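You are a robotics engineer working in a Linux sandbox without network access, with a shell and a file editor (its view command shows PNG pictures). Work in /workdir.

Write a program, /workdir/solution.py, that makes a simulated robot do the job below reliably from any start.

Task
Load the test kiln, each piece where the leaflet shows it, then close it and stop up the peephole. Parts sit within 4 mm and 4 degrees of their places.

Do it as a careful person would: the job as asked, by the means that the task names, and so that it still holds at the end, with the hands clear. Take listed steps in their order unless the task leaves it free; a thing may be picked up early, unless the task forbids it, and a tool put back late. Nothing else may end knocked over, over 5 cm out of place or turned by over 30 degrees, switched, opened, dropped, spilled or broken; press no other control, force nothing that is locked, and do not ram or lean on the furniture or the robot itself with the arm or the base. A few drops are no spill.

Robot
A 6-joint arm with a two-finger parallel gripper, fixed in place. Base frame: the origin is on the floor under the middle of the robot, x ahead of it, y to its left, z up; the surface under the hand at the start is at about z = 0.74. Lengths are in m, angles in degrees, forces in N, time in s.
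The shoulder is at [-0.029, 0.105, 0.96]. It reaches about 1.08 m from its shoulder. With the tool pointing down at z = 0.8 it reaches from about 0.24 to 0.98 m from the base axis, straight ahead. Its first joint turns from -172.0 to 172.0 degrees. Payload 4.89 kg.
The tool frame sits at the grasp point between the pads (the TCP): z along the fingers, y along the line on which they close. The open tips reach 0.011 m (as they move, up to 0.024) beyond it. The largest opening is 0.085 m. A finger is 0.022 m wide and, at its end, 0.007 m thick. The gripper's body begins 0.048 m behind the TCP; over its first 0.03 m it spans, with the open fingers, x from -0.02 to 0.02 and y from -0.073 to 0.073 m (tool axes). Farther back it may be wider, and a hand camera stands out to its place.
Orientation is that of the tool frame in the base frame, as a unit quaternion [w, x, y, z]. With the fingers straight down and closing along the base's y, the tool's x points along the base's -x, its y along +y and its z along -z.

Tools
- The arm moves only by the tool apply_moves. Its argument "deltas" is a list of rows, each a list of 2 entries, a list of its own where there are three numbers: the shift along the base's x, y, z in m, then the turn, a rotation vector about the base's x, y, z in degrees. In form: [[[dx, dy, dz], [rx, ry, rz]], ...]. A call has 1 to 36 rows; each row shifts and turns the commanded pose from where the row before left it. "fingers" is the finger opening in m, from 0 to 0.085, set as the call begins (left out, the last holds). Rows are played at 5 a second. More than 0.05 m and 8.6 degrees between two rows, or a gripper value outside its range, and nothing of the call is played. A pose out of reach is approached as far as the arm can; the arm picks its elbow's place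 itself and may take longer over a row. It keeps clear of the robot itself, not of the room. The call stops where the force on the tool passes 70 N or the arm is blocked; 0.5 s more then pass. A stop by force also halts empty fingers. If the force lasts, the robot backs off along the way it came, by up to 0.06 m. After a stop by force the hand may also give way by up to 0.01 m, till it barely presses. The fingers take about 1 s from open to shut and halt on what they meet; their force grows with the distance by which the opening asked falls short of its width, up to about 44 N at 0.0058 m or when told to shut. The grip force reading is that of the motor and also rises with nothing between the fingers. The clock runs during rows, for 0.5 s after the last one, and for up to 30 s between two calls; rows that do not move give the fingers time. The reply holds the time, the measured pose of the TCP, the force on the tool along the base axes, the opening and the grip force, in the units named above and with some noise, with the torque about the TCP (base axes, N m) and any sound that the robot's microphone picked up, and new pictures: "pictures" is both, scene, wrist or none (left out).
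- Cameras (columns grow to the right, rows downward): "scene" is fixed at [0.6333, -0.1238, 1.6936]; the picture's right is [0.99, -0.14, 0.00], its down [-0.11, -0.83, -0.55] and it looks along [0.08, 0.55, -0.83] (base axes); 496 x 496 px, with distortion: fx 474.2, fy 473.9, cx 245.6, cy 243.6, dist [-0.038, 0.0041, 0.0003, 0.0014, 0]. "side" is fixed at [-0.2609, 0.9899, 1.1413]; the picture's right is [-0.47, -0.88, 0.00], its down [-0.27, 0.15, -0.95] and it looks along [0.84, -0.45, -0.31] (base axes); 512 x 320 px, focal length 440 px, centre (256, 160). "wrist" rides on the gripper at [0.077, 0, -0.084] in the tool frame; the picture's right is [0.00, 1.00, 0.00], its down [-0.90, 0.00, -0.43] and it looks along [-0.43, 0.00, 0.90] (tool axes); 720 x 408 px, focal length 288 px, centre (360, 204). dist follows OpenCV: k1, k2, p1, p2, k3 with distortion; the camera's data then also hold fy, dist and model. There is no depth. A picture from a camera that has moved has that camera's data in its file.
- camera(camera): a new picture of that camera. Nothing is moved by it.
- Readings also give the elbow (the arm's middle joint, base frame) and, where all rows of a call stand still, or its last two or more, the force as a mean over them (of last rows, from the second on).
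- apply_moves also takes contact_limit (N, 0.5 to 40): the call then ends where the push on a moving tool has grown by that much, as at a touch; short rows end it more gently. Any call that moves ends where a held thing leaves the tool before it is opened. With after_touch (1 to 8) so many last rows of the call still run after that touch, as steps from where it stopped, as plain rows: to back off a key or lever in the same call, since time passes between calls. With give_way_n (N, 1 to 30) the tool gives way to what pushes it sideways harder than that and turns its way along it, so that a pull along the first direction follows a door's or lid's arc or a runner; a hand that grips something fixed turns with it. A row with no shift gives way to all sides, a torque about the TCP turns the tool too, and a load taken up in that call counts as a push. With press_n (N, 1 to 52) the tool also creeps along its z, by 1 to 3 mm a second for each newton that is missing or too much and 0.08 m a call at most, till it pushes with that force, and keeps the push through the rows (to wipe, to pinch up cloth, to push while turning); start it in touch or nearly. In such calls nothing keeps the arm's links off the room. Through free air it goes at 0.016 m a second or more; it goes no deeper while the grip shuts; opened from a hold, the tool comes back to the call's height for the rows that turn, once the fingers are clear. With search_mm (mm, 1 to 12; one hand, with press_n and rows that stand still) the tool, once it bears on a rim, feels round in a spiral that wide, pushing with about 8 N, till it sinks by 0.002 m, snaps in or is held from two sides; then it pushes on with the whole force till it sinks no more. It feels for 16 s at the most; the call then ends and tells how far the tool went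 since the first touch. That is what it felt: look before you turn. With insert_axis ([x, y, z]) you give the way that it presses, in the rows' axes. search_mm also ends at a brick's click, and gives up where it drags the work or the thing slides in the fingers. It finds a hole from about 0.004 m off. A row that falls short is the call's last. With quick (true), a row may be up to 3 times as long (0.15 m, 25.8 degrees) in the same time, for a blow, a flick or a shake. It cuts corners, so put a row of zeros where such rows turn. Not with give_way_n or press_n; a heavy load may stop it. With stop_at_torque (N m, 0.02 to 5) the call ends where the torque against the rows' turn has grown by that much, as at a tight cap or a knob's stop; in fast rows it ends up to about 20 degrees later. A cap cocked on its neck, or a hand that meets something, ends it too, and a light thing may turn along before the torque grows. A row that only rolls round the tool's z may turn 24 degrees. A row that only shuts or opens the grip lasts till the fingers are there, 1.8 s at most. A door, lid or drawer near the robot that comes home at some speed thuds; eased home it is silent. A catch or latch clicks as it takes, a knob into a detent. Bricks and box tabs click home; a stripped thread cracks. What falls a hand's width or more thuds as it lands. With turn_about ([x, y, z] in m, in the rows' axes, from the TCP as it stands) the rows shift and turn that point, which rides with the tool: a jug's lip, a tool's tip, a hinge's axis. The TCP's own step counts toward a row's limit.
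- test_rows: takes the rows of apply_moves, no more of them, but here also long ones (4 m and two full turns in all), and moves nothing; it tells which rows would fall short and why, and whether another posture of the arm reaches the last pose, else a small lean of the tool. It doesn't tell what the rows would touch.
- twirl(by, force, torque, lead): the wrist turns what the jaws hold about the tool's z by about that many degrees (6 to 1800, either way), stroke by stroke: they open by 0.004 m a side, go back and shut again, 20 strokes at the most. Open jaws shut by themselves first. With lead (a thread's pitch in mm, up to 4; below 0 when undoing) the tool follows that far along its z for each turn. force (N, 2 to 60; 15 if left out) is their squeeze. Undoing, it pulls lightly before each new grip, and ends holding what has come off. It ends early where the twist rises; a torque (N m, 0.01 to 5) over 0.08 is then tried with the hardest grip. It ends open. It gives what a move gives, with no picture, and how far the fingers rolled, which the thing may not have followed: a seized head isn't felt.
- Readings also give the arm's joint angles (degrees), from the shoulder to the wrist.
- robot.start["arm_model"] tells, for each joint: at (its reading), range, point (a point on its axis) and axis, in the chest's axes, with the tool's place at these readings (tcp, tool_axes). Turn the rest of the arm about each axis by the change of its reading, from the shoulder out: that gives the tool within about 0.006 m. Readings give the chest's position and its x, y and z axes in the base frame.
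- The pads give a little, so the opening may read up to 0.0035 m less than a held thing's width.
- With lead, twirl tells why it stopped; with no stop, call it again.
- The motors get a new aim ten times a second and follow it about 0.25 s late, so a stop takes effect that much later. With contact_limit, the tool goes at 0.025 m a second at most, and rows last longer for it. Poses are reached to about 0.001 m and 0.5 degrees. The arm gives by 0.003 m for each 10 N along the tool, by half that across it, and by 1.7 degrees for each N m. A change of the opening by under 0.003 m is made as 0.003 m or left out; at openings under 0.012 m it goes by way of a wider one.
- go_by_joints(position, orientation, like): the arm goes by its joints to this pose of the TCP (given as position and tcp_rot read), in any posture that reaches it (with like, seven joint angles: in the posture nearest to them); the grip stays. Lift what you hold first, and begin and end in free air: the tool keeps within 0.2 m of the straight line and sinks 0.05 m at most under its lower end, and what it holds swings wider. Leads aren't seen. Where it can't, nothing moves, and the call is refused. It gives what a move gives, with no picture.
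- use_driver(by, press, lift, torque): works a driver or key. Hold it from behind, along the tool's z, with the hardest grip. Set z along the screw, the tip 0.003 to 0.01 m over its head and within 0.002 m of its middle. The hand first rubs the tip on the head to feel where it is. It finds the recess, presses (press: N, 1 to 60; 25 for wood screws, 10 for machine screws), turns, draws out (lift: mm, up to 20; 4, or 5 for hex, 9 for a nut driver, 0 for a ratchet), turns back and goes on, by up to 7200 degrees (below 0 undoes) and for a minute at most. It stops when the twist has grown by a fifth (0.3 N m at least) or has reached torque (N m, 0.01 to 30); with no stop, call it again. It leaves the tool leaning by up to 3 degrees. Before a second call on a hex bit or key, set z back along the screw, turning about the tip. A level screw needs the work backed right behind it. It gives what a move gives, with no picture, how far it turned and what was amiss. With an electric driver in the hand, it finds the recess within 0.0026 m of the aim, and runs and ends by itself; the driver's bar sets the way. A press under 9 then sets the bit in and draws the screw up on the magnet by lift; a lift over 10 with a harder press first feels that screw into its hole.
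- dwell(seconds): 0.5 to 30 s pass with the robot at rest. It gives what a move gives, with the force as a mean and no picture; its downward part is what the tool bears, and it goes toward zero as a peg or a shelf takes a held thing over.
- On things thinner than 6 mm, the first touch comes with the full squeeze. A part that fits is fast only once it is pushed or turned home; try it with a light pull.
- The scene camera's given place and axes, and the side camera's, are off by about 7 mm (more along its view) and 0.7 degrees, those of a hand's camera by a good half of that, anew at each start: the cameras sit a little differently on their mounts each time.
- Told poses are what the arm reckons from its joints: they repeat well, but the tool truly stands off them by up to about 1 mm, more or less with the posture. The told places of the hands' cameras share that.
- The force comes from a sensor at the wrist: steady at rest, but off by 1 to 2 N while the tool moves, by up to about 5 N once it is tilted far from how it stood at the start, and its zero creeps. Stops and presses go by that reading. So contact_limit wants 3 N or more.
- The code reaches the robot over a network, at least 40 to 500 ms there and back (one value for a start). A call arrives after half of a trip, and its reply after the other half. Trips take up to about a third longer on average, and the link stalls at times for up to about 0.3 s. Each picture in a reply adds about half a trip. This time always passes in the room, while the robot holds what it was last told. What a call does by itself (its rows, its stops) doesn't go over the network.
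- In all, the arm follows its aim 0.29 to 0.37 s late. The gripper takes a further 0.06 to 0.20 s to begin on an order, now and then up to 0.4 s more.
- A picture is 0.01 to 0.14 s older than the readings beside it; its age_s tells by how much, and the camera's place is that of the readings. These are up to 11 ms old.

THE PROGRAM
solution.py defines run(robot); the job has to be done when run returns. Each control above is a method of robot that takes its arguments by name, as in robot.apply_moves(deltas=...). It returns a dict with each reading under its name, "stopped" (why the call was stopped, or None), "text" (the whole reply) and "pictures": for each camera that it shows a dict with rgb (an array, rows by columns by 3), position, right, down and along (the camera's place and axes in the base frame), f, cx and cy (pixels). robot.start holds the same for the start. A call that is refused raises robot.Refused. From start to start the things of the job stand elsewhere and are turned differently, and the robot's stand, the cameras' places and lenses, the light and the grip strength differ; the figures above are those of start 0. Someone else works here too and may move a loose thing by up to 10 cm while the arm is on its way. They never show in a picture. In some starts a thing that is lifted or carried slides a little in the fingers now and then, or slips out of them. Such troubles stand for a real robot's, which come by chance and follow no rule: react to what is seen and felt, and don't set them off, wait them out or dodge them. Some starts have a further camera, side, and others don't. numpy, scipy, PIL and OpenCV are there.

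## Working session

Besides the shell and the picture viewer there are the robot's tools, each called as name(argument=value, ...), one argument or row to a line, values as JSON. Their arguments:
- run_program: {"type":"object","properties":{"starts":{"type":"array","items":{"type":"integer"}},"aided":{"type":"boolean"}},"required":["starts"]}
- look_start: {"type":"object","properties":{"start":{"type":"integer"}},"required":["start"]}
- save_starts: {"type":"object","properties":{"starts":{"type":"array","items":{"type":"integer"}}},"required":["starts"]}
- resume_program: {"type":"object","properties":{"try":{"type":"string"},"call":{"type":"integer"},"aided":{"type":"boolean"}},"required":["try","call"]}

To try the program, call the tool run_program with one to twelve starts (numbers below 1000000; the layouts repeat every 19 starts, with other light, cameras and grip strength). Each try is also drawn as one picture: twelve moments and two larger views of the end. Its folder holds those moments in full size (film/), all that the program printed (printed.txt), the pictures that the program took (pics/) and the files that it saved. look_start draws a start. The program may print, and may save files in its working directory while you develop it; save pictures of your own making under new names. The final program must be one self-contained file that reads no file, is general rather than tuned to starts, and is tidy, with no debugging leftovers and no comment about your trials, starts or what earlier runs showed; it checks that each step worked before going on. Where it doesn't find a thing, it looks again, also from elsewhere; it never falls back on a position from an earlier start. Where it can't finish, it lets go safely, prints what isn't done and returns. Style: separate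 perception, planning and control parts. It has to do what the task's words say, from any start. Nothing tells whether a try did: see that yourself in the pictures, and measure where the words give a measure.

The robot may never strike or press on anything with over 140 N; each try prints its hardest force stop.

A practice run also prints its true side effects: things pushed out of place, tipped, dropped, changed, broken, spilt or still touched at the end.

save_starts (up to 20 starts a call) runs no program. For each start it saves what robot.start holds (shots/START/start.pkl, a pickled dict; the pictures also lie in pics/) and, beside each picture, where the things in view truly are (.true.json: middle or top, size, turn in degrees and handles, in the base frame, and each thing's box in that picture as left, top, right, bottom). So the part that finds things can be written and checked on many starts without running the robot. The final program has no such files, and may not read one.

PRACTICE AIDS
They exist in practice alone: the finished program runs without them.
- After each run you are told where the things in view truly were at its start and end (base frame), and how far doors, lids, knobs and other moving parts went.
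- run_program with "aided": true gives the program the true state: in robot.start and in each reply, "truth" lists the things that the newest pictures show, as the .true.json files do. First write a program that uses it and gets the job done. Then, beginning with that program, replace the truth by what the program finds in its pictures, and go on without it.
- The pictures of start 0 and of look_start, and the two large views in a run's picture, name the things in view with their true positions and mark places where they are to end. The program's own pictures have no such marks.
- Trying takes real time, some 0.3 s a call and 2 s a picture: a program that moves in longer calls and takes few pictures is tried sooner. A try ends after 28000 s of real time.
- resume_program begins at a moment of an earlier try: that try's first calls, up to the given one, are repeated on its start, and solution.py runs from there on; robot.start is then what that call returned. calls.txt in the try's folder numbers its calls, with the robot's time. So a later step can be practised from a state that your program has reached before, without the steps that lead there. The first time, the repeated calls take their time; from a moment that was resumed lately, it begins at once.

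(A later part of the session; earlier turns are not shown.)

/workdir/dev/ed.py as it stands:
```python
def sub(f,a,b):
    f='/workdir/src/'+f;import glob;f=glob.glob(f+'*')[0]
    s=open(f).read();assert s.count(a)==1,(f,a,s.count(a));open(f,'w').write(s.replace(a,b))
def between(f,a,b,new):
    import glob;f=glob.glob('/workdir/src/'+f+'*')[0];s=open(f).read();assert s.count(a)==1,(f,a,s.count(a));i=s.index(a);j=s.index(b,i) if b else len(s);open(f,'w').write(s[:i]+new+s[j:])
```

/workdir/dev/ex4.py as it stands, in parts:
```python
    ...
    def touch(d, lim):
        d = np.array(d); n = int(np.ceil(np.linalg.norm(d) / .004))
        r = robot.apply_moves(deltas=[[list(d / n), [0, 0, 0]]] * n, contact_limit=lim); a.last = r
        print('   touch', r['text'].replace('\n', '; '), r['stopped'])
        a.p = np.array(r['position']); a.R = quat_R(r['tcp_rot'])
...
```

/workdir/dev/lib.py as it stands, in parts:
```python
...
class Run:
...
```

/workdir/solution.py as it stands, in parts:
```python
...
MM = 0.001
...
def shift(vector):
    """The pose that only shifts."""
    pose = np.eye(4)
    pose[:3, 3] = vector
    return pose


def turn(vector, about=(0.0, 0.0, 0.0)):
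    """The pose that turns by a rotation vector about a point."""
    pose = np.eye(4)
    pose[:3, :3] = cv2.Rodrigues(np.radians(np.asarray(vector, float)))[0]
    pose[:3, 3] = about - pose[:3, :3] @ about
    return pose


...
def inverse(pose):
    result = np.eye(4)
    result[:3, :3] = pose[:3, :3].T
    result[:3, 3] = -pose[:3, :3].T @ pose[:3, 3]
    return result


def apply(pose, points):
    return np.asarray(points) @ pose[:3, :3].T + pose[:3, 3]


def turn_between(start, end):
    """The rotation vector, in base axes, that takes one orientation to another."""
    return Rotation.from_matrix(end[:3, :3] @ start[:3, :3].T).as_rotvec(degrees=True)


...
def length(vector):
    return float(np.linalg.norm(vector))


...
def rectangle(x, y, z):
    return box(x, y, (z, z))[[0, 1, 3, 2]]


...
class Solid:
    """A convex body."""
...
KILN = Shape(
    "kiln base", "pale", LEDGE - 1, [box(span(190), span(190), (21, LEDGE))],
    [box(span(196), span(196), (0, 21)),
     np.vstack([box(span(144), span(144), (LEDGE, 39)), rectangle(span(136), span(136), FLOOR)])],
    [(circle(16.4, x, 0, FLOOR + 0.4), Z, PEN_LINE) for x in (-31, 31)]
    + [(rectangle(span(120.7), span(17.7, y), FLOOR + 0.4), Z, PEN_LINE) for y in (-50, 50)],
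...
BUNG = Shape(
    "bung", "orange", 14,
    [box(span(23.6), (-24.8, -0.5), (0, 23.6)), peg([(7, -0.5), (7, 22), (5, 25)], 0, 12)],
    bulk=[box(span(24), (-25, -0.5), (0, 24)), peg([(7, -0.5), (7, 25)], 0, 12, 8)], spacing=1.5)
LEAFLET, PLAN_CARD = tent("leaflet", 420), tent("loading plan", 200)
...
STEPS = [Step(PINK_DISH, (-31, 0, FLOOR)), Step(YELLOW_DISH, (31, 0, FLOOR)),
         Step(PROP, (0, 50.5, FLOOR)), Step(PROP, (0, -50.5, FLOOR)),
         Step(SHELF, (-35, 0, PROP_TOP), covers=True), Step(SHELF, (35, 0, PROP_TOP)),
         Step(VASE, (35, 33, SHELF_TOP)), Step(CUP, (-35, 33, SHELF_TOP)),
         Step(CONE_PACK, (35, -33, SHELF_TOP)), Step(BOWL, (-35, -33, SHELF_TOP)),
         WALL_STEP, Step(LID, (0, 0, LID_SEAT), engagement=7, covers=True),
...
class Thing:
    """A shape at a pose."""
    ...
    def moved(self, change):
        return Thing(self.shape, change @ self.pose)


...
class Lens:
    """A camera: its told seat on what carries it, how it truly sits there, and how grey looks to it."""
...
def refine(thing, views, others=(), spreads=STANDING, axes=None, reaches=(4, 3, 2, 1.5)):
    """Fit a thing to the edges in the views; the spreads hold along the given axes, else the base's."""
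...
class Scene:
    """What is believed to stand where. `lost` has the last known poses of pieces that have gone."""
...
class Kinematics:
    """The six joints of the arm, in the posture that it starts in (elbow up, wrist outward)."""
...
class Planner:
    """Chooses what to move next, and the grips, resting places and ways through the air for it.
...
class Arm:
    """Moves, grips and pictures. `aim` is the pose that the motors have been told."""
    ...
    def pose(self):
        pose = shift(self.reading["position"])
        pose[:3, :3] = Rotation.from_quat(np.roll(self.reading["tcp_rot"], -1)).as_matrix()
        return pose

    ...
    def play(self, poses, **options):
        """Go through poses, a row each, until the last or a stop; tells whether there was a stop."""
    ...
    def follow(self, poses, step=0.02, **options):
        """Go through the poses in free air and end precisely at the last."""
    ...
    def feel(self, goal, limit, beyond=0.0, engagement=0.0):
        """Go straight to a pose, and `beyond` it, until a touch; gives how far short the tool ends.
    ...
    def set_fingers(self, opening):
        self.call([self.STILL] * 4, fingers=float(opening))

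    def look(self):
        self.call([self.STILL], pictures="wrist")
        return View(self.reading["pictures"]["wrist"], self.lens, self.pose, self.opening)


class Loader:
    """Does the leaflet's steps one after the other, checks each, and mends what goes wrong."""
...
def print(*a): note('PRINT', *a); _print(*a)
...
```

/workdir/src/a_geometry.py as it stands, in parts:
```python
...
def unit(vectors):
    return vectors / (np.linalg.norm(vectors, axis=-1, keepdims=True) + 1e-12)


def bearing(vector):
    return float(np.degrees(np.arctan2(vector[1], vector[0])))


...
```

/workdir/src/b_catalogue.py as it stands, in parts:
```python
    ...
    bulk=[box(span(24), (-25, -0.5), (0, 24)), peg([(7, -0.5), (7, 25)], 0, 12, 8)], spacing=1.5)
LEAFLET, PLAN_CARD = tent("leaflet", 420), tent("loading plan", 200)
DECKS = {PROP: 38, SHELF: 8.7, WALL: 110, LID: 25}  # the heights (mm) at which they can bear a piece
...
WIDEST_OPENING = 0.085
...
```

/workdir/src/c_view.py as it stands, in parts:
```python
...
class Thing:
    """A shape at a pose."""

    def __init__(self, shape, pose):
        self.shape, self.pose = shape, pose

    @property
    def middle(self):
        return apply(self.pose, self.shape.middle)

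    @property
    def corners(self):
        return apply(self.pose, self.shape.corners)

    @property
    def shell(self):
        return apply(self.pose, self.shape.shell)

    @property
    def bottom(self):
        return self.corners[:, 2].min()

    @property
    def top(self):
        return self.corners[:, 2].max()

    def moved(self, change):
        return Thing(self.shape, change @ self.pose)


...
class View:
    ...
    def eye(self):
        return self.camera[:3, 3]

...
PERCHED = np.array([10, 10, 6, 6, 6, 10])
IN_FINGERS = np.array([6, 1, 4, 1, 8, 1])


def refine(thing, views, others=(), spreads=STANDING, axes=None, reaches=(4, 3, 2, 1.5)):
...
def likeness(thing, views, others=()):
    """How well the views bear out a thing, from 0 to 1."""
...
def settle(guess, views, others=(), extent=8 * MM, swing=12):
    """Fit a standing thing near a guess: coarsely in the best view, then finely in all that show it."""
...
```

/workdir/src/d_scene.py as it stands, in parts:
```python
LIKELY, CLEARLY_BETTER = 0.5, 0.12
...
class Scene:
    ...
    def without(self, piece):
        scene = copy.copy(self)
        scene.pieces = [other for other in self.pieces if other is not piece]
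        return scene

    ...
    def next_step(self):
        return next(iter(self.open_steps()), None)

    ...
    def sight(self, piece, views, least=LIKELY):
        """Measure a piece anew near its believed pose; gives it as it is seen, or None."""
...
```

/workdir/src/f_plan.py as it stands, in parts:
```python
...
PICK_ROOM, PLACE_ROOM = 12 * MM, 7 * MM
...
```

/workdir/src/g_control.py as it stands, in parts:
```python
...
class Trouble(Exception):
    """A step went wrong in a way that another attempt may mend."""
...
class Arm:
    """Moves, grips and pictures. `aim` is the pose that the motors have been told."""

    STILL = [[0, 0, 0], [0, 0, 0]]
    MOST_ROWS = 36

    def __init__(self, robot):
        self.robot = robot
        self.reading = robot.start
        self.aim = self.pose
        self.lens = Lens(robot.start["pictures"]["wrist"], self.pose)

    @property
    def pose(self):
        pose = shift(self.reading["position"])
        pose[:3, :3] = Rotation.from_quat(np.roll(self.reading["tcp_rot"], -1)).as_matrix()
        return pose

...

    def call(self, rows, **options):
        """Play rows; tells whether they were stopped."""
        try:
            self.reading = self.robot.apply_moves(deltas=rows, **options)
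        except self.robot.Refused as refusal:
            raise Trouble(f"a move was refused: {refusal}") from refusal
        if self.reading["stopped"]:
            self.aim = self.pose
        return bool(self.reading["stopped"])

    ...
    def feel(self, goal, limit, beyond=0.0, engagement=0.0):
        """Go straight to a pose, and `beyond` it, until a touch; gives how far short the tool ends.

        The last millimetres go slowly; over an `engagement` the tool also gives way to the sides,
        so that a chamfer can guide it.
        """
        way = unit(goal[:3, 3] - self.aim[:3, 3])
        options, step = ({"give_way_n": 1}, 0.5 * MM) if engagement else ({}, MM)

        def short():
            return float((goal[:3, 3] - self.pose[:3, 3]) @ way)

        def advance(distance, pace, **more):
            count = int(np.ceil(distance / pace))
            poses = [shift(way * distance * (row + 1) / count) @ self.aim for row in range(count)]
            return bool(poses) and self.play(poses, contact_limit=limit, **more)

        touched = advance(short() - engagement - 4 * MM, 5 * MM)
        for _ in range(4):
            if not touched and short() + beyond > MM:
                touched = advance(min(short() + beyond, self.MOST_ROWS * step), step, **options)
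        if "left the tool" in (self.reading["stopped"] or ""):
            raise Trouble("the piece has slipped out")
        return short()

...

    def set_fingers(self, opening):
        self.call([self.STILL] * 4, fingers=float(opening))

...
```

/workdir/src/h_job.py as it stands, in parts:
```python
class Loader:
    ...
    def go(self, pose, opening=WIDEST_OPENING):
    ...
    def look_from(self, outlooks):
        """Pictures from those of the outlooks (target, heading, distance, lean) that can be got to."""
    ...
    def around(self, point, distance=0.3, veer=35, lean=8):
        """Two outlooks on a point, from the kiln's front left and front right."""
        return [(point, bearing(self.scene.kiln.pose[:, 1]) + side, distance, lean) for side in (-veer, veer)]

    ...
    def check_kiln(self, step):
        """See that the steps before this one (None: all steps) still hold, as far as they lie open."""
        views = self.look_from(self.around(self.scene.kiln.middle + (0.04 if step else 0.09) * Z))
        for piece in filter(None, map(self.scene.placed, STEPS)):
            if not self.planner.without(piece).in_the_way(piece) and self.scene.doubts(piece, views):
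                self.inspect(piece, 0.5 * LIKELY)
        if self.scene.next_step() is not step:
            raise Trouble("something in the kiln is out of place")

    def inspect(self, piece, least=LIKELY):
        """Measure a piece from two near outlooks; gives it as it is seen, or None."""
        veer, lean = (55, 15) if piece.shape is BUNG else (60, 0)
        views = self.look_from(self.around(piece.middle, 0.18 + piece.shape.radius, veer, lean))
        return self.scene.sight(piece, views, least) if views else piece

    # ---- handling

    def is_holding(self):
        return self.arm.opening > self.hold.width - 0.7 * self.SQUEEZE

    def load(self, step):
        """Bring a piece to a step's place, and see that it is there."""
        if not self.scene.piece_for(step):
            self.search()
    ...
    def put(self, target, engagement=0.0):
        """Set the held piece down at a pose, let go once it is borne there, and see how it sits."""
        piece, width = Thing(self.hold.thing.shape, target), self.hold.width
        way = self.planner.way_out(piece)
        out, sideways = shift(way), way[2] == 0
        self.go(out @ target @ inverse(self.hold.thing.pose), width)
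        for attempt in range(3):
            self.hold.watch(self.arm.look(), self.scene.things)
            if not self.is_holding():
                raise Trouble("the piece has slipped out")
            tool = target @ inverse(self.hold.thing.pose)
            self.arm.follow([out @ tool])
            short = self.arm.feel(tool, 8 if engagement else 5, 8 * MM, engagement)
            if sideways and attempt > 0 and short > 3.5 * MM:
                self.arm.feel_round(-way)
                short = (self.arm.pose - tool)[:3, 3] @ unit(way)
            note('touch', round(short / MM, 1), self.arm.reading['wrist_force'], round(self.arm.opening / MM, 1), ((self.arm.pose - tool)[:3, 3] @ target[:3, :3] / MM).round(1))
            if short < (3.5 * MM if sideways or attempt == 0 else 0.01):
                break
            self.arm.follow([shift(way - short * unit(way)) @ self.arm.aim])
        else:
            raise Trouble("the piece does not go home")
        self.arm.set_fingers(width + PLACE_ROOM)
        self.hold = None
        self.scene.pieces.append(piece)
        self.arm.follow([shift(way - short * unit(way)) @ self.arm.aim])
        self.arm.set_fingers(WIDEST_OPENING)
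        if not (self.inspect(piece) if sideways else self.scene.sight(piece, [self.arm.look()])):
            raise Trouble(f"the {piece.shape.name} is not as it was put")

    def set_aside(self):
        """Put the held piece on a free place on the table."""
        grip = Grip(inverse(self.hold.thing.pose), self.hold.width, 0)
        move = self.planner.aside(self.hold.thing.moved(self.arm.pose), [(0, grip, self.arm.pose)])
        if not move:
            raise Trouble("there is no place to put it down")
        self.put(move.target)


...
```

```bash
cd /workdir && cat > dev/mkexp.py <<'E'
# python dev/mkexp.py RUN CALL exp.py : solution.py = sources + state of that run at that call + the experiment
exec(open('/workdir/dev/lib.py').read())
R=Run(sys.argv[1]);call=int(sys.argv[2]);T=[[t.shape.name,t.pose] for t in R.scene];held=None
for n in R.notes:
    if n[0]<=call and n[3] and n[2].startswith('sight'):
        nm,p=n[3];same=[t for t in T if t[0]==nm];last=held if held and held[0]==nm else min(same,key=lambda t:length((t[1]-p)[:3,3]));last[1]=p;cur=last;held=None
    if n[0]<=call and n[2].startswith('hold'): held=cur
src=''.join(open(f).read() for f in sorted(glob.glob('/workdir/src/*.py')))
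src+=f'''
STATE=dict(things={[(a,p.tolist()) for a,p in T]},seat={R.lens.seat.tolist()},mount={R.mount.tolist()},grey={R.grey.tolist()},model={R.start['arm_model']},chest={R.start['chest position']})
def restore(robot):
    names={{s.name:s for s in [KILN,LEAFLET,PLAN_CARD]+[st.shape for st in STEPS]}}
    L=Loader.__new__(Loader);L.arm=Arm.__new__(Arm);a=L.arm;a.robot=robot;a.reading=robot.start;a.aim=a.pose;a.lens=Lens.__new__(Lens)
    a.lens.seat,a.lens.mount,a.lens.grey=map(np.array,(STATE['seat'],STATE['mount'],STATE['grey']))
    L.kinematics=Kinematics({{'arm_model':STATE['model'],'chest position':STATE['chest']}});T=[Thing(names[n],np.array(p)) for n,p in STATE['things']]
    L.scene=s=Scene(T[0]);s.cards=[t for t in T if t.shape in(LEAFLET,PLAN_CARD)];s.pieces=[t for t in T[1:] if t not in s.cards]
    c=np.vstack([apply(s.kiln.pose,rectangle((-500,500),(-270,150),0))])*(1,1,0);s.table=Solid(np.vstack([c,c+2*Z]));L.planner=Planner(L.kinematics,s);L.hold=None
    return L
def note(*a,**k): pass
'''+open(sys.argv[3]).read()
open('/workdir/solution.py','w').write(src)
E
cat > dev/r3.py <<'E'
def run(robot):
    L=restore(robot);a=L.arm;s=L.scene;s.pieces=[p for p in s.pieces if p.shape is not BUNG]
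    target=s.target(STEPS[-1]);ax=target[:3,1];way=-0.045*ax;K=target[:3,:3]
    tool=shift(-way)@a.pose;grip=inverse(tool)@target;rng=np.random.default_rng(1)
    def tilt():
        v=a.look();t=[x for x in a.reading['truth'] if 'bung' in x['name']];return v,(t[0]['tilt'],t[0]['yaw'],t[0]['foot_top_z']) if t else None
    def fit(v,guess): 
        f=refine(guess,[v],[],np.array([2,2,2,6,6,6]),reaches=(8,6,4,3,2,1.5));return f
    for trial in range(10):
        e=np.array([rng.uniform(-1.5,1.5),0,rng.uniform(-1,1)]);t=shift(K@e*MM)@tool
        a.follow([shift(way)@t]);v0,_=tilt();seen=fit(v0,Thing(BUNG,a.pose@grip)).moved(inverse(v0.tool))
        short=a.feel(t,8,8*MM,25*MM);turned=(turn_between(tool,a.pose)@K).round(1)
        if trial%2:
            peg=apply(a.pose@grip,(0,.011,.012));a.play([shift(-0.3*MM*ax)@turn(turn_between(a.pose,tool),peg)@a.pose]*2)
        F=(np.array(a.reading['wrist_force'])@K).round(1);at=((a.pose-tool)[:3,3]@K/MM).round(1);lev=(turn_between(tool,a.pose)@K).round(1)
        a.set_fingers(.031);v,tr=tilt();b=seen.moved(v.tool);f=fit(v,b)
        out=[trial,e.round(1),'at',at,turned,lev,F,tr,'seen',((f.middle-b.middle)@K/MM).round(1),(turn_between(b.pose,f.pose)@K).round(1)]
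        a.set_fingers(.016);a.set_fingers(.031);v,tr=tilt();f=fit(v,seen.moved(v.tool));out+=['again',tr[0],(turn_between(seen.moved(v.tool).pose,f.pose)@K).round(1)]
        print(*out)
        a.set_fingers(.016);a.follow([shift(way)@a.aim],.008)
E
python dev/mkexp.py 016_start31 253 dev/r3.py && python -c "import solution"; rm -rf __pycache__
```

```text
(no output)
```

resume_program(
  try="016_start31",
  call=253,
  aided=true,
)

```text
start 31: the program ran to its end; ended at 1093 s after 149 calls; force stops 0; side effects: kiln bung broken; picture: runs/017_start31/film.png
truly, at the start (base frame, m): kiln prop middle [0.122, 0.667, 0.759], turned 129.0 degrees; kiln shelf middle [0.31, 0.575, 0.744], turned -47.0 degrees; kiln prop middle [0.234, 0.712, 0.759], turned -94.0 degrees; kiln shelf middle [0.401, 0.457, 0.744], turned -150.0 degrees; pink unfired dish middle [0.555, 0.302, 0.751], turned 148.0 degrees; yellow unfired dish middle [0.834, 0.021, 0.751], turned 27.0 degrees; blue unfired cup middle [0.59, 0.227, 0.759], turned 54.0 degrees; green unfired vase middle [0.46, 0.541, 0.761], turned -173.0 degrees; purple unfired bowl middle [0.815, 0.452, 0.754], turned -156.0 degrees; witness cone pack middle [0.907, 0.078, 0.758], turned -90.0 degrees; kiln wall section middle [0.431, 0.753, 0.795], turned -45.0 degrees; kiln lid middle [0.861, 0.241, 0.766], turned -36.0 degrees; peephole bung middle [0.718, 0.117, 0.752], turned -176.0 degrees
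truly, at the end (base frame, m): kiln prop middle [0.573, 0.417, 0.802], turned -45.0 degrees; kiln shelf middle [0.633, 0.428, 0.825], turned -45.0 degrees; kiln prop middle [0.644, 0.488, 0.802], turned 135.0 degrees; kiln shelf middle [0.583, 0.477, 0.825], turned 135.0 degrees; pink unfired dish middle [0.586, 0.475, 0.794], turned 120.0 degrees; yellow unfired dish middle [0.63, 0.431, 0.794], turned -16.0 degrees; blue unfired cup middle [0.608, 0.5, 0.849], turned -4.0 degrees; green unfired vase middle [0.657, 0.452, 0.851], turned 138.0 degrees; purple unfired bowl middle [0.56, 0.454, 0.844], turned 158.0 degrees; witness cone pack middle [0.61, 0.404, 0.848], turned -45.0 degrees; kiln wall section middle [0.609, 0.453, 0.83], turned -45.0 degrees; kiln lid middle [0.608, 0.451, 0.904], turned -45.0 degrees; peephole bung middle [10.465, -3.465, -59.999], turned 63.0 degrees
0 [0.  0.  0.9] at [-1.8  1.   0.8] [-0.5 -1.  -0.1] [-0.5 -1.  -0.1] [ -0.3 -12.7   1.1] (3, -45.0, [0.835, 0.862]) seen [ 0.6  2.3 -2.2] [1.2 0.1 1. ] again 3 [ 1.8 -0.4  0.5]
1 [-1.1  0.   0.9] at [-0.6  1.   0.8] [-1.5 -0.5  0.1] [-0.4 -0.3 -0.1] [-0.6 -1.7 -0. ] (3, -45.0, [0.835, 0.862]) seen [ 0.5  0.1 -0.1] [0.7 0.5 0.3] again 3 [0.1 1.1 0.7]
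2 [-0.6  0.  -0.2] at [-1.7  2.2  2.3] [-2.5 -0.9 -0.1] [-2.5 -0.9 -0.1] [ 0.5 -4.5  0.6] (3, -45.0, [0.835, 0.862]) seen [ 0.5 -1.5 -1.3] [2.3 0.9 0.8] again 3 [2.5 1.  0.8]
3 [ 1.   0.  -0.2] at [-1.5 -1.2  0.8] [-0.5 -0.3  0.5] [-0.  -0.1 -0.1] [ 1.9 -0.9  0.4] (3, -45.0, [0.835, 0.862]) seen [-0.1  0.2 -2.2] [1.2 1.8 0.7] again 3 [-0.9  0.1  0.6]
4 [ 0.1  0.  -0.9] at [-0.3  3.2  2.2] [-1.1  1.   0.6] [-1.1  1.   0.6] [-0.1 -2.   0.4] (3, -45.0, [0.835, 0.862]) seen [ 0.7 -1.3 -2.5] [ -1.1 -10.2   1.7] again 3 [ 1.3 -8.3  2.8]
5 [0.8 0.  0.1] at [-1.2  2.8  1.8] [-2.9 -0.7 -0. ] [-0.2  0.2 -0.1] [ 1.4 -5.  -0. ] (3, -45.0, [0.835, 0.862]) seen [-1.8 -1.5 -1. ] [-1.7 -2.   1. ] again 3 [-4.6  1.7 -1.9]
6 [-0.5  0.   0.6] at [-1.2  3.4  2.1] [-1.1 -1.  -0.4] [-1.1 -1.  -0.4] [-0.7 -4.9  0.2] (3, -45.0, [0.835, 0.862]) seen [ 0.5 -2.7 -2.7] [-1.5  0.  -0.7] again 3 [-3.6  1.5 -0.1]
7 [-0.6  0.  -0.1] at [-0.6  3.9  2. ] [-1.3 -0.3 -0.1] [-0.2  0.2 -0.1] [ 0.3 -2.5 -0.2] (3, -45.0, [0.835, 0.862]) seen [ 0.2 -2.  -1.1] [-5.6 -7.1 -1. ] again 3 [-5.  -2.  -0.7]
8 [-1.1  0.  -0.2] at [-1.8  4.6  2.3] [-1.5 -2.  -0.4] [-1.5 -2.  -0.4] [ 1.3 -4.9  0.4] (3, -45.0, [0.835, 0.862]) seen [-0.5 -2.4 -2.2] [-11.3  -1.8  -0.6] again 3 [-10.6  -0.9  -0.2]
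9 [-0.9  0.  -0.5] at [  2.7 -18.2   0.4] [-2.4  0.8  0. ] [-0.  -0.4 -0.1] [ 0.5 -5.4  0.4] (99, 63.0, [-60.028, -59.971]) seen [-2.6  0.4  1.4] [1.  3.7 5.2] again 99 [-0.2 -5.2  8.1]
```

```bash
cd /workdir; cat > solution.py <<'E'
def run(robot):
    r=robot.apply_moves(deltas=[[[0,0,0],[0,0,0]]],pictures='both')
    print([(t['name'],t['tilt'],t['yaw'],t['foot_top_z']) for t in r['truth']])
E
tail -1 runs/016_start31/calls.txt; tail -1 runs/016_start35/calls.txt
```

```text
271 711.5 s apply_moves
307 698.0 s apply_moves
```

resume_program(
  try="016_start31",
  call=270,
  aided=true,
)

```text
start 31: the program ran to its end; ended at 712 s after 1 calls; force stops 0; side effects: none; picture: runs/018_start31/film.png
truly, at the start (base frame, m): kiln prop middle [0.122, 0.667, 0.759], turned 129.0 degrees; kiln shelf middle [0.31, 0.575, 0.744], turned -47.0 degrees; kiln prop middle [0.234, 0.712, 0.759], turned -94.0 degrees; kiln shelf middle [0.401, 0.457, 0.744], turned -150.0 degrees; pink unfired dish middle [0.555, 0.302, 0.751], turned 148.0 degrees; yellow unfired dish middle [0.834, 0.021, 0.751], turned 27.0 degrees; blue unfired cup middle [0.59, 0.227, 0.759], turned 54.0 degrees; green unfired vase middle [0.46, 0.541, 0.761], turned -173.0 degrees; purple unfired bowl middle [0.815, 0.452, 0.754], turned -156.0 degrees; witness cone pack middle [0.907, 0.078, 0.758], turned -90.0 degrees; kiln wall section middle [0.431, 0.753, 0.795], turned -45.0 degrees; kiln lid middle [0.861, 0.241, 0.766], turned -36.0 degrees; peephole bung middle [0.718, 0.117, 0.752], turned -176.0 degrees
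truly, at the end (base frame, m): kiln wall section middle [0.609, 0.453, 0.83], turned -45.0 degrees; kiln lid middle [0.608, 0.451, 0.904], turned -45.0 degrees; peephole bung middle [0.566, 0.359, 0.848], turned -44.0 degrees; test kiln leaflet middle [0.822, 0.673, 0.873], turned -47.0 degrees
[('kiln wall section', 0, -45.0, [0.775, 0.885]), ('kiln lid', 0, -45.0, [0.878, 0.93]), ('peephole bung', 6, -44.0, [0.834, 0.863]), ('test kiln leaflet', 0, -47.0, [0.74, 1.005])]
```

resume_program(
  try="016_start35",
  call=306,
  aided=true,
)

```text
start 35: the program ran to its end; ended at 698 s after 1 calls; force stops 0; side effects: none; picture: runs/019_start35/film.png
truly, at the start (base frame, m): kiln prop middle [0.393, 0.773, 0.759], turned -43.0 degrees; kiln shelf middle [0.451, 0.6, 0.744], turned -39.0 degrees; kiln prop middle [0.348, 0.681, 0.759], turned -30.0 degrees; kiln shelf middle [0.648, 0.657, 0.744], turned 102.0 degrees; pink unfired dish middle [0.769, 0.316, 0.751], turned -94.0 degrees; yellow unfired dish middle [0.597, 0.372, 0.751], turned 80.0 degrees; blue unfired cup middle [0.887, 0.101, 0.759], turned 90.0 degrees; green unfired vase middle [0.711, 0.239, 0.761], turned 180.0 degrees; purple unfired bowl middle [0.501, 0.544, 0.754], turned 147.0 degrees; witness cone pack middle [1.028, 0.134, 0.758], turned -121.0 degrees; kiln wall section middle [0.553, 0.874, 0.795], turned -32.0 degrees; kiln lid middle [0.982, 0.293, 0.766], turned 135.0 degrees; peephole bung middle [0.913, 0.163, 0.752], turned 64.0 degrees
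truly, at the end (base frame, m): kiln prop middle [0.679, 0.453, 0.802], turned 135.0 degrees; kiln shelf middle [0.739, 0.463, 0.825], turned -45.0 degrees; kiln prop middle [0.751, 0.523, 0.802], turned -45.0 degrees; kiln shelf middle [0.689, 0.513, 0.825], turned 135.0 degrees; pink unfired dish middle [0.692, 0.511, 0.794], turned -62.0 degrees; yellow unfired dish middle [0.737, 0.466, 0.794], turned 3.0 degrees; blue unfired cup middle [0.713, 0.536, 0.849], turned 6.0 degrees; green unfired vase middle [0.763, 0.487, 0.851], turned -176.0 degrees; purple unfired bowl middle [0.666, 0.49, 0.844], turned 105.0 degrees; kiln wall section middle [0.714, 0.49, 0.83], turned -45.0 degrees; kiln lid middle [0.714, 0.49, 0.904], turned 135.0 degrees; peephole bung middle [0.67, 0.396, 0.848], turned -45.0 degrees; test kiln leaflet middle [0.925, 0.664, 0.873], turned -49.0 degrees
[('kiln prop', 0, 135.0, [0.783, 0.821]), ('kiln shelf', 0, -45.0, [0.821, 0.83]), ('kiln prop', 0, -45.0, [0.783, 0.821]), ('kiln shelf', 0, 135.0, [0.821, 0.83]), ('pink unfired dish', 0, -62.0, [0.783, 0.805]), ('yellow unfired dish', 0, 3.0, [0.783, 0.805]), ('blue unfired cup', 0, 6.0, [0.83, 0.868]), ('green unfired vase', 0, -176.0, [0.83, 0.872]), ('purple unfired bowl', 0, 105.0, [0.83, 0.858]), ('kiln wall section', 0, -45.0, [0.775, 0.885]), ('kiln lid', 0, 135.0, [0.878, 0.93]), ('peephole bung', 4, -45.0, [0.835, 0.862]), ('test kiln leaflet', 0, -49.0, [0.74, 1.005])]
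```

```bash
cd /workdir; cat > dev/r3.py <<'E'
def run(robot):
    L=restore(robot);a=L.arm;s=L.scene;s.pieces=[p for p in s.pieces if p.shape is not BUNG]
    target=s.target(STEPS[-1]);ax=target[:3,1];way=-0.045*ax;K=target[:3,:3]
    tool=shift(-way)@a.pose;grip=inverse(tool)@target;rng=np.random.default_rng(2)
    def tilt():
        v=a.look();t=[x for x in a.reading['truth'] if 'bung' in x['name']];return t[0]['tilt'] if t else None
    for trial,ex in enumerate((0,1.5,1.5,-1.5,-1.5,2,-2,0)):
        e=np.array([ex,0,rng.uniform(-1,1)]);t=shift(K@e*MM)@tool
        a.follow([shift(way)@t])
        short=a.feel(t,8,8*MM,25*MM);turned=(turn_between(tool,a.pose)@K).round(1)
        if short>5*MM: print('short',short);a.follow([shift(way)@t]);continue
        F=(np.array(a.reading['wrist_force'])@K).round(1);at=((a.pose-tool)[:3,3]@K/MM).round(1)
        a.set_fingers(.031);T=[tilt()];robot.dwell(seconds=5);T.append(tilt());a.follow([shift(way)@a.aim]);T.append(tilt());robot.dwell(seconds=25);T.append(tilt())
        print(trial,e.round(1),'at',at,turned,F,T)
        a.follow([shift(way)@tool]);a.follow([tool],.005);a.set_fingers(.016);a.follow([shift(way)@a.aim],.008)
E
python dev/mkexp.py 016_start31 253 dev/r3.py && python -c "import solution"; rm -rf __pycache__
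```

```text
(no output)
```

resume_program(
  try="016_start31",
  call=253,
  aided=true,
)

```text
start 31: the program ran to its end; ended at 1285 s after 147 calls; force stops 0; side effects: kiln bung is still touched; picture: runs/020_start31/film.png
truly, at the start (base frame, m): kiln prop middle [0.122, 0.667, 0.759], turned 129.0 degrees; kiln shelf middle [0.31, 0.575, 0.744], turned -47.0 degrees; kiln prop middle [0.234, 0.712, 0.759], turned -94.0 degrees; kiln shelf middle [0.401, 0.457, 0.744], turned -150.0 degrees; pink unfired dish middle [0.555, 0.302, 0.751], turned 148.0 degrees; yellow unfired dish middle [0.834, 0.021, 0.751], turned 27.0 degrees; blue unfired cup middle [0.59, 0.227, 0.759], turned 54.0 degrees; green unfired vase middle [0.46, 0.541, 0.761], turned -173.0 degrees; purple unfired bowl middle [0.815, 0.452, 0.754], turned -156.0 degrees; witness cone pack middle [0.907, 0.078, 0.758], turned -90.0 degrees; kiln wall section middle [0.431, 0.753, 0.795], turned -45.0 degrees; kiln lid middle [0.861, 0.241, 0.766], turned -36.0 degrees; peephole bung middle [0.718, 0.117, 0.752], turned -176.0 degrees
truly, at the end (base frame, m): witness cone pack middle [0.61, 0.404, 0.848], turned -45.0 degrees; kiln wall section middle [0.609, 0.453, 0.83], turned -45.0 degrees; kiln lid middle [0.608, 0.451, 0.904], turned -45.0 degrees; peephole bung middle [0.535, 0.327, 0.848], turned -44.0 degrees
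0 [ 0.   0.  -0.5] at [-0.6  0.9  0.9] [-0.6 -0.4  0.1] [ -0.4 -10.   -1.6] [3, 3, 3, 3]
1 [ 1.5  0.  -0.4] at [-0.5  0.8  0.6] [-0.6  0.3  0.2] [-0.2 -2.3  0.2] [3, 3, 3, 3]
2 [1.5 0.  0.6] at [-2.   0.5  0.9] [-1.1 -1.8 -0.2] [ 0.1 -2.5 -0. ] [3, 3, 3, 3]
3 [-1.5  0.  -0.8] at [-0.8  1.7  1.7] [-2.8 -0.6  0.1] [ 0.5 -4.5  0.4] [3, 3, 3, 3]
4 [-1.5  0.   0.2] at [-1.3  1.7  0.9] [-2.  -0.9  0.2] [ 0.3 -4.7  0.4] [3, 3, 3, 3]
5 [2.  0.  0.5] at [-1.5  1.2  0.4] [-1.3 -0.2 -0.1] [ 0.4 -5.1 -0.2] [3, 3, 3, 3]
6 [-2.   0.  -0.6] at [-0.3  2.2  1.8] [-2.9 -0.3  0. ] [-0.2 -5.2 -0.3] [3, 3, 3, 3]
7 [ 0.   0.  -0.9] at [0.4 2.1 1.4] [-3.   1.7  0.2] [-0.1 -1.7 -0.2] [4, 4, 4, 4]
```

```bash
cd /workdir && python - <<'E'
exec(open('/workdir/dev/ed.py').read())
sub('g','''    def call(self, rows, **options):''','''    @property
    def force(self):
        return np.array(self.reading["wrist_force"])

    def call(self, rows, **options):''')
sub('g','''        way = unit(goal[:3, 3] - self.aim[:3, 3])
        options''','''        way, idle = unit(goal[:3, 3] - self.aim[:3, 3]), self.force
        options''')
sub('g','''            return bool(poses) and self.play(poses, contact_limit=limit, **more)
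''','''            stopped = bool(poses) and self.play(poses, contact_limit=limit, **more)
            return stopped or (idle - self.force) @ way > 0.7 * limit
''')
E
cat > dev/r3.py <<'E'
def run(robot):
    L=restore(robot);a=L.arm;s=L.scene;s.pieces=[p for p in s.pieces if p.shape is not BUNG]
    target=s.target(STEPS[-1]);ax=target[:3,1];way=-0.045*ax;K=target[:3,:3]
    tool=shift(-way)@a.pose;grip=inverse(tool)@target;rng=np.random.default_rng(3);B=Thing(BUNG,target);others=s.things;s.pieces.append(B)
    def tilt(): t=[x for x in a.reading['truth'] if 'bung' in x['name']];return t[0]['tilt'] if t else None
    def fit(views):
        f=refine(settle(B,views,others),views,others,PERCHED);return turn_between(np.eye(4),inverse(target)@f.pose).round(1),((f.middle-B.middle)@K/MM).round(1),round(likeness(f,views,others),2)
    for trial,ex in enumerate((1.2,1.2,1.2,1.2,-3,-3,-3,-3,0,0)):
        e=np.array([ex,0,rng.uniform(-.3,1.3)]);t=shift(K@e*MM)@tool
        a.follow([shift(way)@t]);a.call([a.STILL]*3);idle=a.force
        short=a.feel(t,8,8*MM,25*MM);turned=(turn_between(tool,a.pose)@K).round(1)
        if short>5*MM: print('short',short);a.follow([shift(way)@t]);continue
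        st=lambda:(((a.pose-tool)[:3,3]@K/MM).round(1),((a.force-idle)@K).round(1))
        out=[trial,ex,*st(),turned]
        if trial%2:
            pose=turn(turn_between(a.pose,tool),apply(a.pose@grip,(0,.011,.012)))@a.pose;a.aim=a.pose;a.play([shift(-.4*MM*ax)@pose]*4);out+=['lev',*st()]
            push=(a.force-idle)@K[:,0]
            if abs(push)>.4: a.play([shift(np.sign(push)*(.6*MM+abs(push)/5000)*K[:,0])@a.aim]*4);out+=['off',*st()]
        a.set_fingers(.031);a.follow([shift(way)@a.aim]);a.set_fingers(.085)
        out+=[*fit(L.look_from(L.around(B.middle,.16,25,45))),'T',tilt()]
        print(*out)
        L.go(shift(way)@tool,.036);a.follow([shift(-MM*K[:,0])@tool],.005);a.set_fingers(.016);a.follow([shift(way)@a.aim],.008)
E
python dev/mkexp.py 016_start31 253 dev/r3.py && python -c "import solution"; rm -rf __pycache__
```

```text
(no output)
```

resume_program(
  try="016_start31",
  call=253,
  aided=true,
)

```text
start 31: the program ran to its end; ended at 1211 s after 191 calls; force stops 0; side effects: kiln bung is still touched; picture: runs/021_start31/film.png
truly, at the start (base frame, m): kiln prop middle [0.122, 0.667, 0.759], turned 129.0 degrees; kiln shelf middle [0.31, 0.575, 0.744], turned -47.0 degrees; kiln prop middle [0.234, 0.712, 0.759], turned -94.0 degrees; kiln shelf middle [0.401, 0.457, 0.744], turned -150.0 degrees; pink unfired dish middle [0.555, 0.302, 0.751], turned 148.0 degrees; yellow unfired dish middle [0.834, 0.021, 0.751], turned 27.0 degrees; blue unfired cup middle [0.59, 0.227, 0.759], turned 54.0 degrees; green unfired vase middle [0.46, 0.541, 0.761], turned -173.0 degrees; purple unfired bowl middle [0.815, 0.452, 0.754], turned -156.0 degrees; witness cone pack middle [0.907, 0.078, 0.758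], turned -90.0 degrees; kiln wall section middle [0.431, 0.753, 0.795], turned -45.0 degrees; kiln lid middle [0.861, 0.241, 0.766], turned -36.0 degrees; peephole bung middle [0.718, 0.117, 0.752], turned -176.0 degrees
truly, at the end (base frame, m): witness cone pack middle [0.61, 0.404, 0.848], turned -45.0 degrees; kiln wall section middle [0.609, 0.453, 0.83], turned -45.0 degrees; kiln lid middle [0.608, 0.451, 0.904], turned -45.0 degrees; peephole bung middle [0.534, 0.328, 0.849], turned -45.0 degrees
0 1.2 [-1.7  0.9  0.4] [ 1.3 -7.2  0.2] [ 0.1 -0.9 -0.1] [0.6 0.1 8.7] [-5.  -2.3 -0.1] 0.58 T 3
1 1.2 [-1.   0.6  0.7] [-0.  -1.1 -0.2] [-1.4  0.2  0.1] lev [-1.4  0.2  0.4] [-0.  -0.8  0.1] [ 5.  -0.1  2.5] [-2.1  2.5 -0. ] 0.78 T 3
2 1.2 [-1.   2.   2.7] [ 1.  -3.7 -0.7] [-3.2 -0.8  0. ] [ 0.6 -0.1  5.1] [-2.6 -2.  -0.2] 0.71 T 3
3 1.2 [-0.2  1.2  1.7] [-2.2 -5.   0.3] [-1.8  0.7  0.3] lev [-0.4  0.   0.5] [-2.1 -4.7 -0.3] off [-0.6  0.   0.4] [-0.1 -3.8 -0.2] [ 0.2 -0.2 -2.4] [ 0.7 -0.9 -0. ] 0.77 T 3
4 -3 [-0.7  0.8  1. ] [-0.1 -0.6 -0.4] [-3.  -0.3 -0. ] [ 0.3  0.3 -3.5] [ 1.1 -1.1  0. ] 0.75 T 3
5 -3 [-1.8  1.2  1.4] [-0.2 -3.7  0.7] [-3.2 -0.4 -0. ] lev [-1.6  0.1 -0.2] [ 0.6 -3.9  1.9] off [-1.5  0.2 -0.1] [-0.9 -5.   0.9] [ 1.8  0.2 -0.5] [-1.2 -0.  -0.2] 0.73 T 3
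6 -3 [-0.6  0.5  0.5] [-1.  -2.5 -0.3] [-0.8  0.5  0.2] [1.3 0.7 7.9] [-4.  -1.4 -0.1] 0.59 T 3
7 -3 [-1.5  1.1  1. ] [ 0.1 -2.8 -0.1] [-1.   0.   0.1] lev [-1.7  0.6  0.6] [-0.5 -1.6 -0.1] off [-1.7  0.6  0.6] [ 0.2 -3.7 -0.2] [ 1.1 -0.5  3.7] [-3.  -1.4 -0.1] 0.74 T 3
8 0 [-2.2  1.7  2.4] [ 0.1 -0.5 -1. ] [-2.8 -2.6 -0.9] [-1.6 -1.8 10.4] [-5.6 -6.2  0.1] 0.71 T 4
9 0 [-0.1  1.7  1.3] [ 1.1 -4.5 -0.2] [-3.   1.5  0.6] lev [-0.7  0.2  0.1] [ 1.1 -5.8  1.8] off [-0.6  0.2  0.1] [-0.5 -5.3  0.8] [0.8 0.1 4.8] [-2.3 -1.5  0.2] 0.74 T 3
```

```bash
cd /workdir && ls runs/021_start31/pics | head -30 | tr '\n' ' '; python - <<'E'
import cv2,glob,numpy as np
F=sorted(glob.glob('/workdir/runs/021_start31/pics/*_wrist.png'),key=lambda f:int(f.split('/')[-1].split('_')[0]))[-20:]
ims=[cv2.resize(cv2.imread(F[i])[50:230,270:450],None,fx=2,fy=2,interpolation=cv2.INTER_CUBIC) for i in (0,1,6,7,12,13,16,17)]
cv2.imwrite('/workdir/view/a.png',np.vstack([np.hstack(ims[:4]),np.hstack(ims[4:])]))
E
```

```text
300_wrist.json 300_wrist.png 313_wrist.json 313_wrist.png 315_wrist.json 315_wrist.png 333_wrist.json 333_wrist.png 335_wrist.json 335_wrist.png 352_wrist.json 352_wrist.png 354_wrist.json 354_wrist.png 375_wrist.json 375_wrist.png 377_wrist.json 377_wrist.png 394_wrist.json 394_wrist.png 396_wrist.json 396_wrist.png 416_wrist.json 416_wrist.png 418_wrist.json 418_wrist.png 435_wrist.json 435_wrist.png 437_wrist.json 437_wrist.png 
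```

View /workdir/view/a.png

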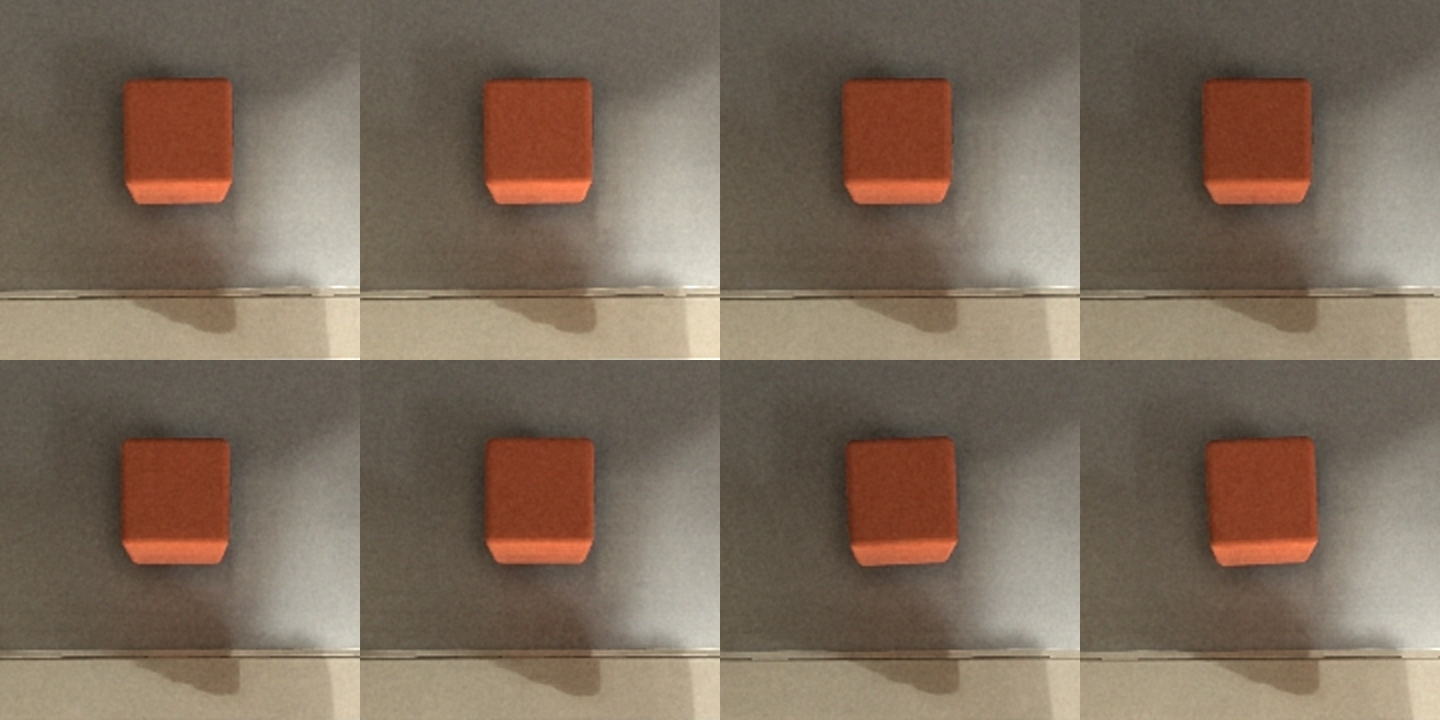

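```bash
cd /workdir && python - <<'E'
exec(open('/workdir/dev/ed.py').read())
sub('g','''    """Moves, grips and pictures. `aim` is the pose that the motors have been told."""

    STILL = [[0, 0, 0], [0, 0, 0]]
    MOST_ROWS = 36
''','''    """Moves, grips and pictures.

    `aim` is the pose that the motors have been told, `idle` the force reading before the last touch.
    """

    STILL = [[0, 0, 0], [0, 0, 0]]
    MOST_ROWS = 36
    GIVE = 0.25 * MM  # for each newton
''')
sub('g','''        self.aim = self.pose
        self.lens =''','''        self.aim, self.idle = self.pose, self.force
        self.lens =''')
sub('g','''        way, idle = unit(goal[:3, 3] - self.aim[:3, 3]), self.force
''','''        way, self.idle = unit(goal[:3, 3] - self.aim[:3, 3]), self.force
''')
sub('g','(idle - self.force) @ way > 0.7','(self.idle - self.force) @ way > 0.7')
sub('g','''    def set_fingers(self''','''    def ease(self, planned, pivot):
        """Turn the hand about a point to its planned orientation, and shift it till little pushes on it."""
        self.play([turn(turn_between(self.pose, planned), pivot) @ self.aim] * 3)
        for _ in range(3):
            push = self.force - self.idle
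            if length(push) > 0.8:
                self.play([shift(self.GIVE * push) @ self.aim] * 3)

    def set_fingers(self''')
sub('c','''IN_FINGERS = np.array([6, 1, 4, 1, 8, 1])
''','''IN_FINGERS = np.array([6, 1, 4, 1, 8, 1])
IN_PEEPHOLE = np.array([2, 2, 1, 2, 10, 1])
''')
between('h','''        self.arm.set_fingers(width + PLACE_ROOM)
        self.hold = None''','    def set_aside','''        if sideways:
            self.arm.ease(tool, apply(target, PEG_MIDDLE))
        self.hold = None
        self.scene.pieces.append(piece)
        self.let_go(width, way - short * unit(way))
        if sideways:
            self.square(piece, tool, width, way)
        elif not self.scene.sight(piece, [self.arm.look()]):
            raise Trouble(f"the {piece.shape.name} is not as it was put")

    def let_go(self, width, way):
        self.arm.set_fingers(width + PLACE_ROOM)
        self.arm.follow([shift(way) @ self.arm.aim])
        self.arm.set_fingers(WIDEST_OPENING)

    def square(self, bung, tool, width, way):
        """The bung can roll about its peg as it is let go; if it has, grip it again where it sits."""
        target = bung.pose
        for _ in range(self.MOST_ATTEMPTS):
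            views = self.near_views(bung)
            bung = self.scene.sight(bung, views)
            if not bung:
                raise Trouble("the bung is not as it was put")
            seated = refine(bung, views, self.scene.without(bung).things, IN_PEEPHOLE, target @ shift(PEG_MIDDLE))
            aside = (apply(inverse(target) @ seated.pose, PEG_MIDDLE) - PEG_MIDDLE)[0]
            note('square', round(aside / MM, 1), (turn_between(target, seated.pose) @ target[:3, :3]).round(1), ((seated.middle - apply(target, BUNG.middle)) @ target[:3, :3] / MM).round(1), len(views), thing=seated)
            if abs(turn_between(target, seated.pose) @ target[:3, 1]) < 1.5:
                return
            again = shift(aside * target[:3, 0]) @ tool
            self.go(shift(way) @ again, width + PICK_ROOM)
            if self.arm.feel(again, 6) < 2.5 * MM:
                self.arm.set_fingers(width - self.SQUEEZE)
                self.arm.ease(again, apply(target, PEG_MIDDLE))
            self.let_go(width, way)

''')
between('h','''                self.inspect(piece, 0.5 * LIKELY)''','    # ---- handling','''                self.scene.sight(piece, self.near_views(piece), 0.5 * LIKELY)
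        if self.scene.next_step() is not step:
            raise Trouble("something in the kiln is out of place")

    def near_views(self, piece):
        """Pictures of a piece from near by, from either side and from the front."""
        distance = 0.16 + piece.shape.radius
        views = self.look_from([*self.around(piece.middle, distance, 55, 10),
                                (piece.middle, bearing(self.scene.kiln.pose[:, 1]), distance, 28)])
        if not views:
            raise Trouble(f"the {piece.shape.name} cannot be looked at")
        return views

''')
sub('b','''LEAFLET, PLAN_CARD =''','''PEG_MIDDLE = MM * np.array([0, 11, 12])
LEAFLET, PLAN_CARD =''')
E
cat > dev/r3.py <<'E'
def run(robot):
    global note
    L=restore(robot);a=L.arm;s=L.scene;s.pieces=[p for p in s.pieces if p.shape is not BUNG]
    target=s.target(STEPS[-1]);ax=target[:3,1];way=-0.045*ax;K=target[:3,:3];out=[]
    tool=shift(-way)@a.pose;grip=inverse(tool)@target;rng=np.random.default_rng(3)
    def tilt(): t=[x for x in a.reading['truth'] if 'bung' in x['name']];return t[0]['tilt'] if t else None
    def note(*x,**k):
        if x[0]=='square': out.extend([*x[1:],'T',tilt(),'|'])
    for trial,(ex,roll) in enumerate(((0,0),(2,0),(-2,0),(0,5),(0,-4),(2.5,2),(-2.5,-2),(0,2),(0,0),(0,0))):
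        e=np.array([rng.uniform(-2,1),0,rng.uniform(-.3,1.3)]);t=shift(K@e*MM)@tool
        a.follow([shift(way)@t]);short=a.feel(t,8,8*MM,25*MM)
        if short>5*MM: print('short',short);a.follow([shift(way)@t]);continue
        a.ease(tool,apply(target,PEG_MIDDLE));out[:]=[trial,ex,roll,((a.pose-tool)[:3,3]@K/MM).round(1),((a.force-a.idle)@K).round(1),'|']
        if ex or roll: a.play([shift(ex*MM*K[:,0]+.7*MM*Z)@turn(roll*ax,apply(a.pose@grip,PEG_MIDDLE))@a.aim]*3)
        B=Thing(BUNG,target);s.pieces.append(B);L.let_go(.024,way);L.square(B,tool,.024,way);print(*out)
        s.pieces=[p for p in s.pieces if p.shape is not BUNG]
        L.go(shift(way)@tool,.036);a.follow([shift(-MM*K[:,0])@tool],.005);a.set_fingers(.016);a.follow([shift(way)@a.aim],.008)
E
python dev/mkexp.py 016_start31 253 dev/r3.py && python -c "import solution"; rm -rf __pycache__
```

```text
(no output)
```

resume_program(
  try="016_start31",
  call=253,
  aided=true,
)

```text
start 31: the program ran to its end; ended at 1414 s after 264 calls; force stops 0; side effects: kiln bung is still touched; picture: runs/022_start31/film.png
truly, at the start (base frame, m): kiln prop middle [0.122, 0.667, 0.759], turned 129.0 degrees; kiln shelf middle [0.31, 0.575, 0.744], turned -47.0 degrees; kiln prop middle [0.234, 0.712, 0.759], turned -94.0 degrees; kiln shelf middle [0.401, 0.457, 0.744], turned -150.0 degrees; pink unfired dish middle [0.555, 0.302, 0.751], turned 148.0 degrees; yellow unfired dish middle [0.834, 0.021, 0.751], turned 27.0 degrees; blue unfired cup middle [0.59, 0.227, 0.759], turned 54.0 degrees; green unfired vase middle [0.46, 0.541, 0.761], turned -173.0 degrees; purple unfired bowl middle [0.815, 0.452, 0.754], turned -156.0 degrees; witness cone pack middle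 [0.907, 0.078, 0.758], turned -90.0 degrees; kiln wall section middle [0.431, 0.753, 0.795], turned -45.0 degrees; kiln lid middle [0.861, 0.241, 0.766], turned -36.0 degrees; peephole bung middle [0.718, 0.117, 0.752], turned -176.0 degrees
truly, at the end (base frame, m): witness cone pack middle [0.61, 0.404, 0.848], turned -45.0 degrees; kiln wall section middle [0.609, 0.453, 0.83], turned -45.0 degrees; kiln lid middle [0.608, 0.451, 0.904], turned -45.0 degrees; peephole bung middle [0.534, 0.329, 0.849], turned -45.0 degrees
0 0 0 [-0.8  0.7  0.7] [-0.2 -0.4 -0.3] | -0.2 [4.3 1.  0.1] [-0.2 -0.5 -0.1] 3 T 3 |
1 2 0 [ 0.  -0.4  0.2] [-1.   0.3  0.5] | 0.6 [ 4.   0.5 -0.3] [ 0.6 -0.6 -0.7] 3 T 3 |
2 -2 0 [-0.3 -0.2 -0.2] [-0.4 -0.3 -0.1] | -1.5 [ 5.4 -0.2 -0.5] [-1.6 -0.9 -0.1] 3 T 3 |
3 0 5 [-0.9 -0.2  0.2] [-0.4 -0.8 -0.2] | -0.8 [ 1.9  4.3 -1.2] [-1.1 -1.3 -0.5] 3 T 6 | -0.6 [ 1.6 -0.1 -0.7] [-0.8 -1.3 -0.3] 3 T 3 |
4 0 -4 [-0.8  1.   0.3] [ 0.3 -0.6 -0.3] | -0.7 [ 3.8 -2.7  1.1] [-0.5 -0.6 -0.1] 3 T 4 | -0.2 [2.1 0.3 0.1] [-0.2 -0.8 -0.5] 3 T 3 |
5 2.5 2 [-0.6 -1.   0.7] [-0.7 -0.4  0.5] | 0.3 [ 1.7  2.  -0.2] [ 0.3 -1.5 -0.6] 3 T 4 | -0.3 [3.8 0.4 1. ] [-0.1 -1.  -0.8] 3 T 3 |
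6 -2.5 -2 [0.2 1.5 0. ] [ 0.4 -0.4 -0.1] | -1.8 [ 3.9 -1.3  0.3] [-1.7 -1.   0.1] 3 T 3 |
7 0 2 [-1.1  0.6  0.4] [ 0.3 -0.7 -0.1] | -0.4 [ 1.7  1.3 -0.8] [-0.6 -0.8 -0.7] 3 T 3 |
short 0.021379459613404053
9 0 0 [-0.9  1.1  4. ] [ 0.2 -0.4  0.2] | -0.7 [ 3.2 -0.   0.3] [-0.7 -0.5 -0.6] 3 T 3 |
```

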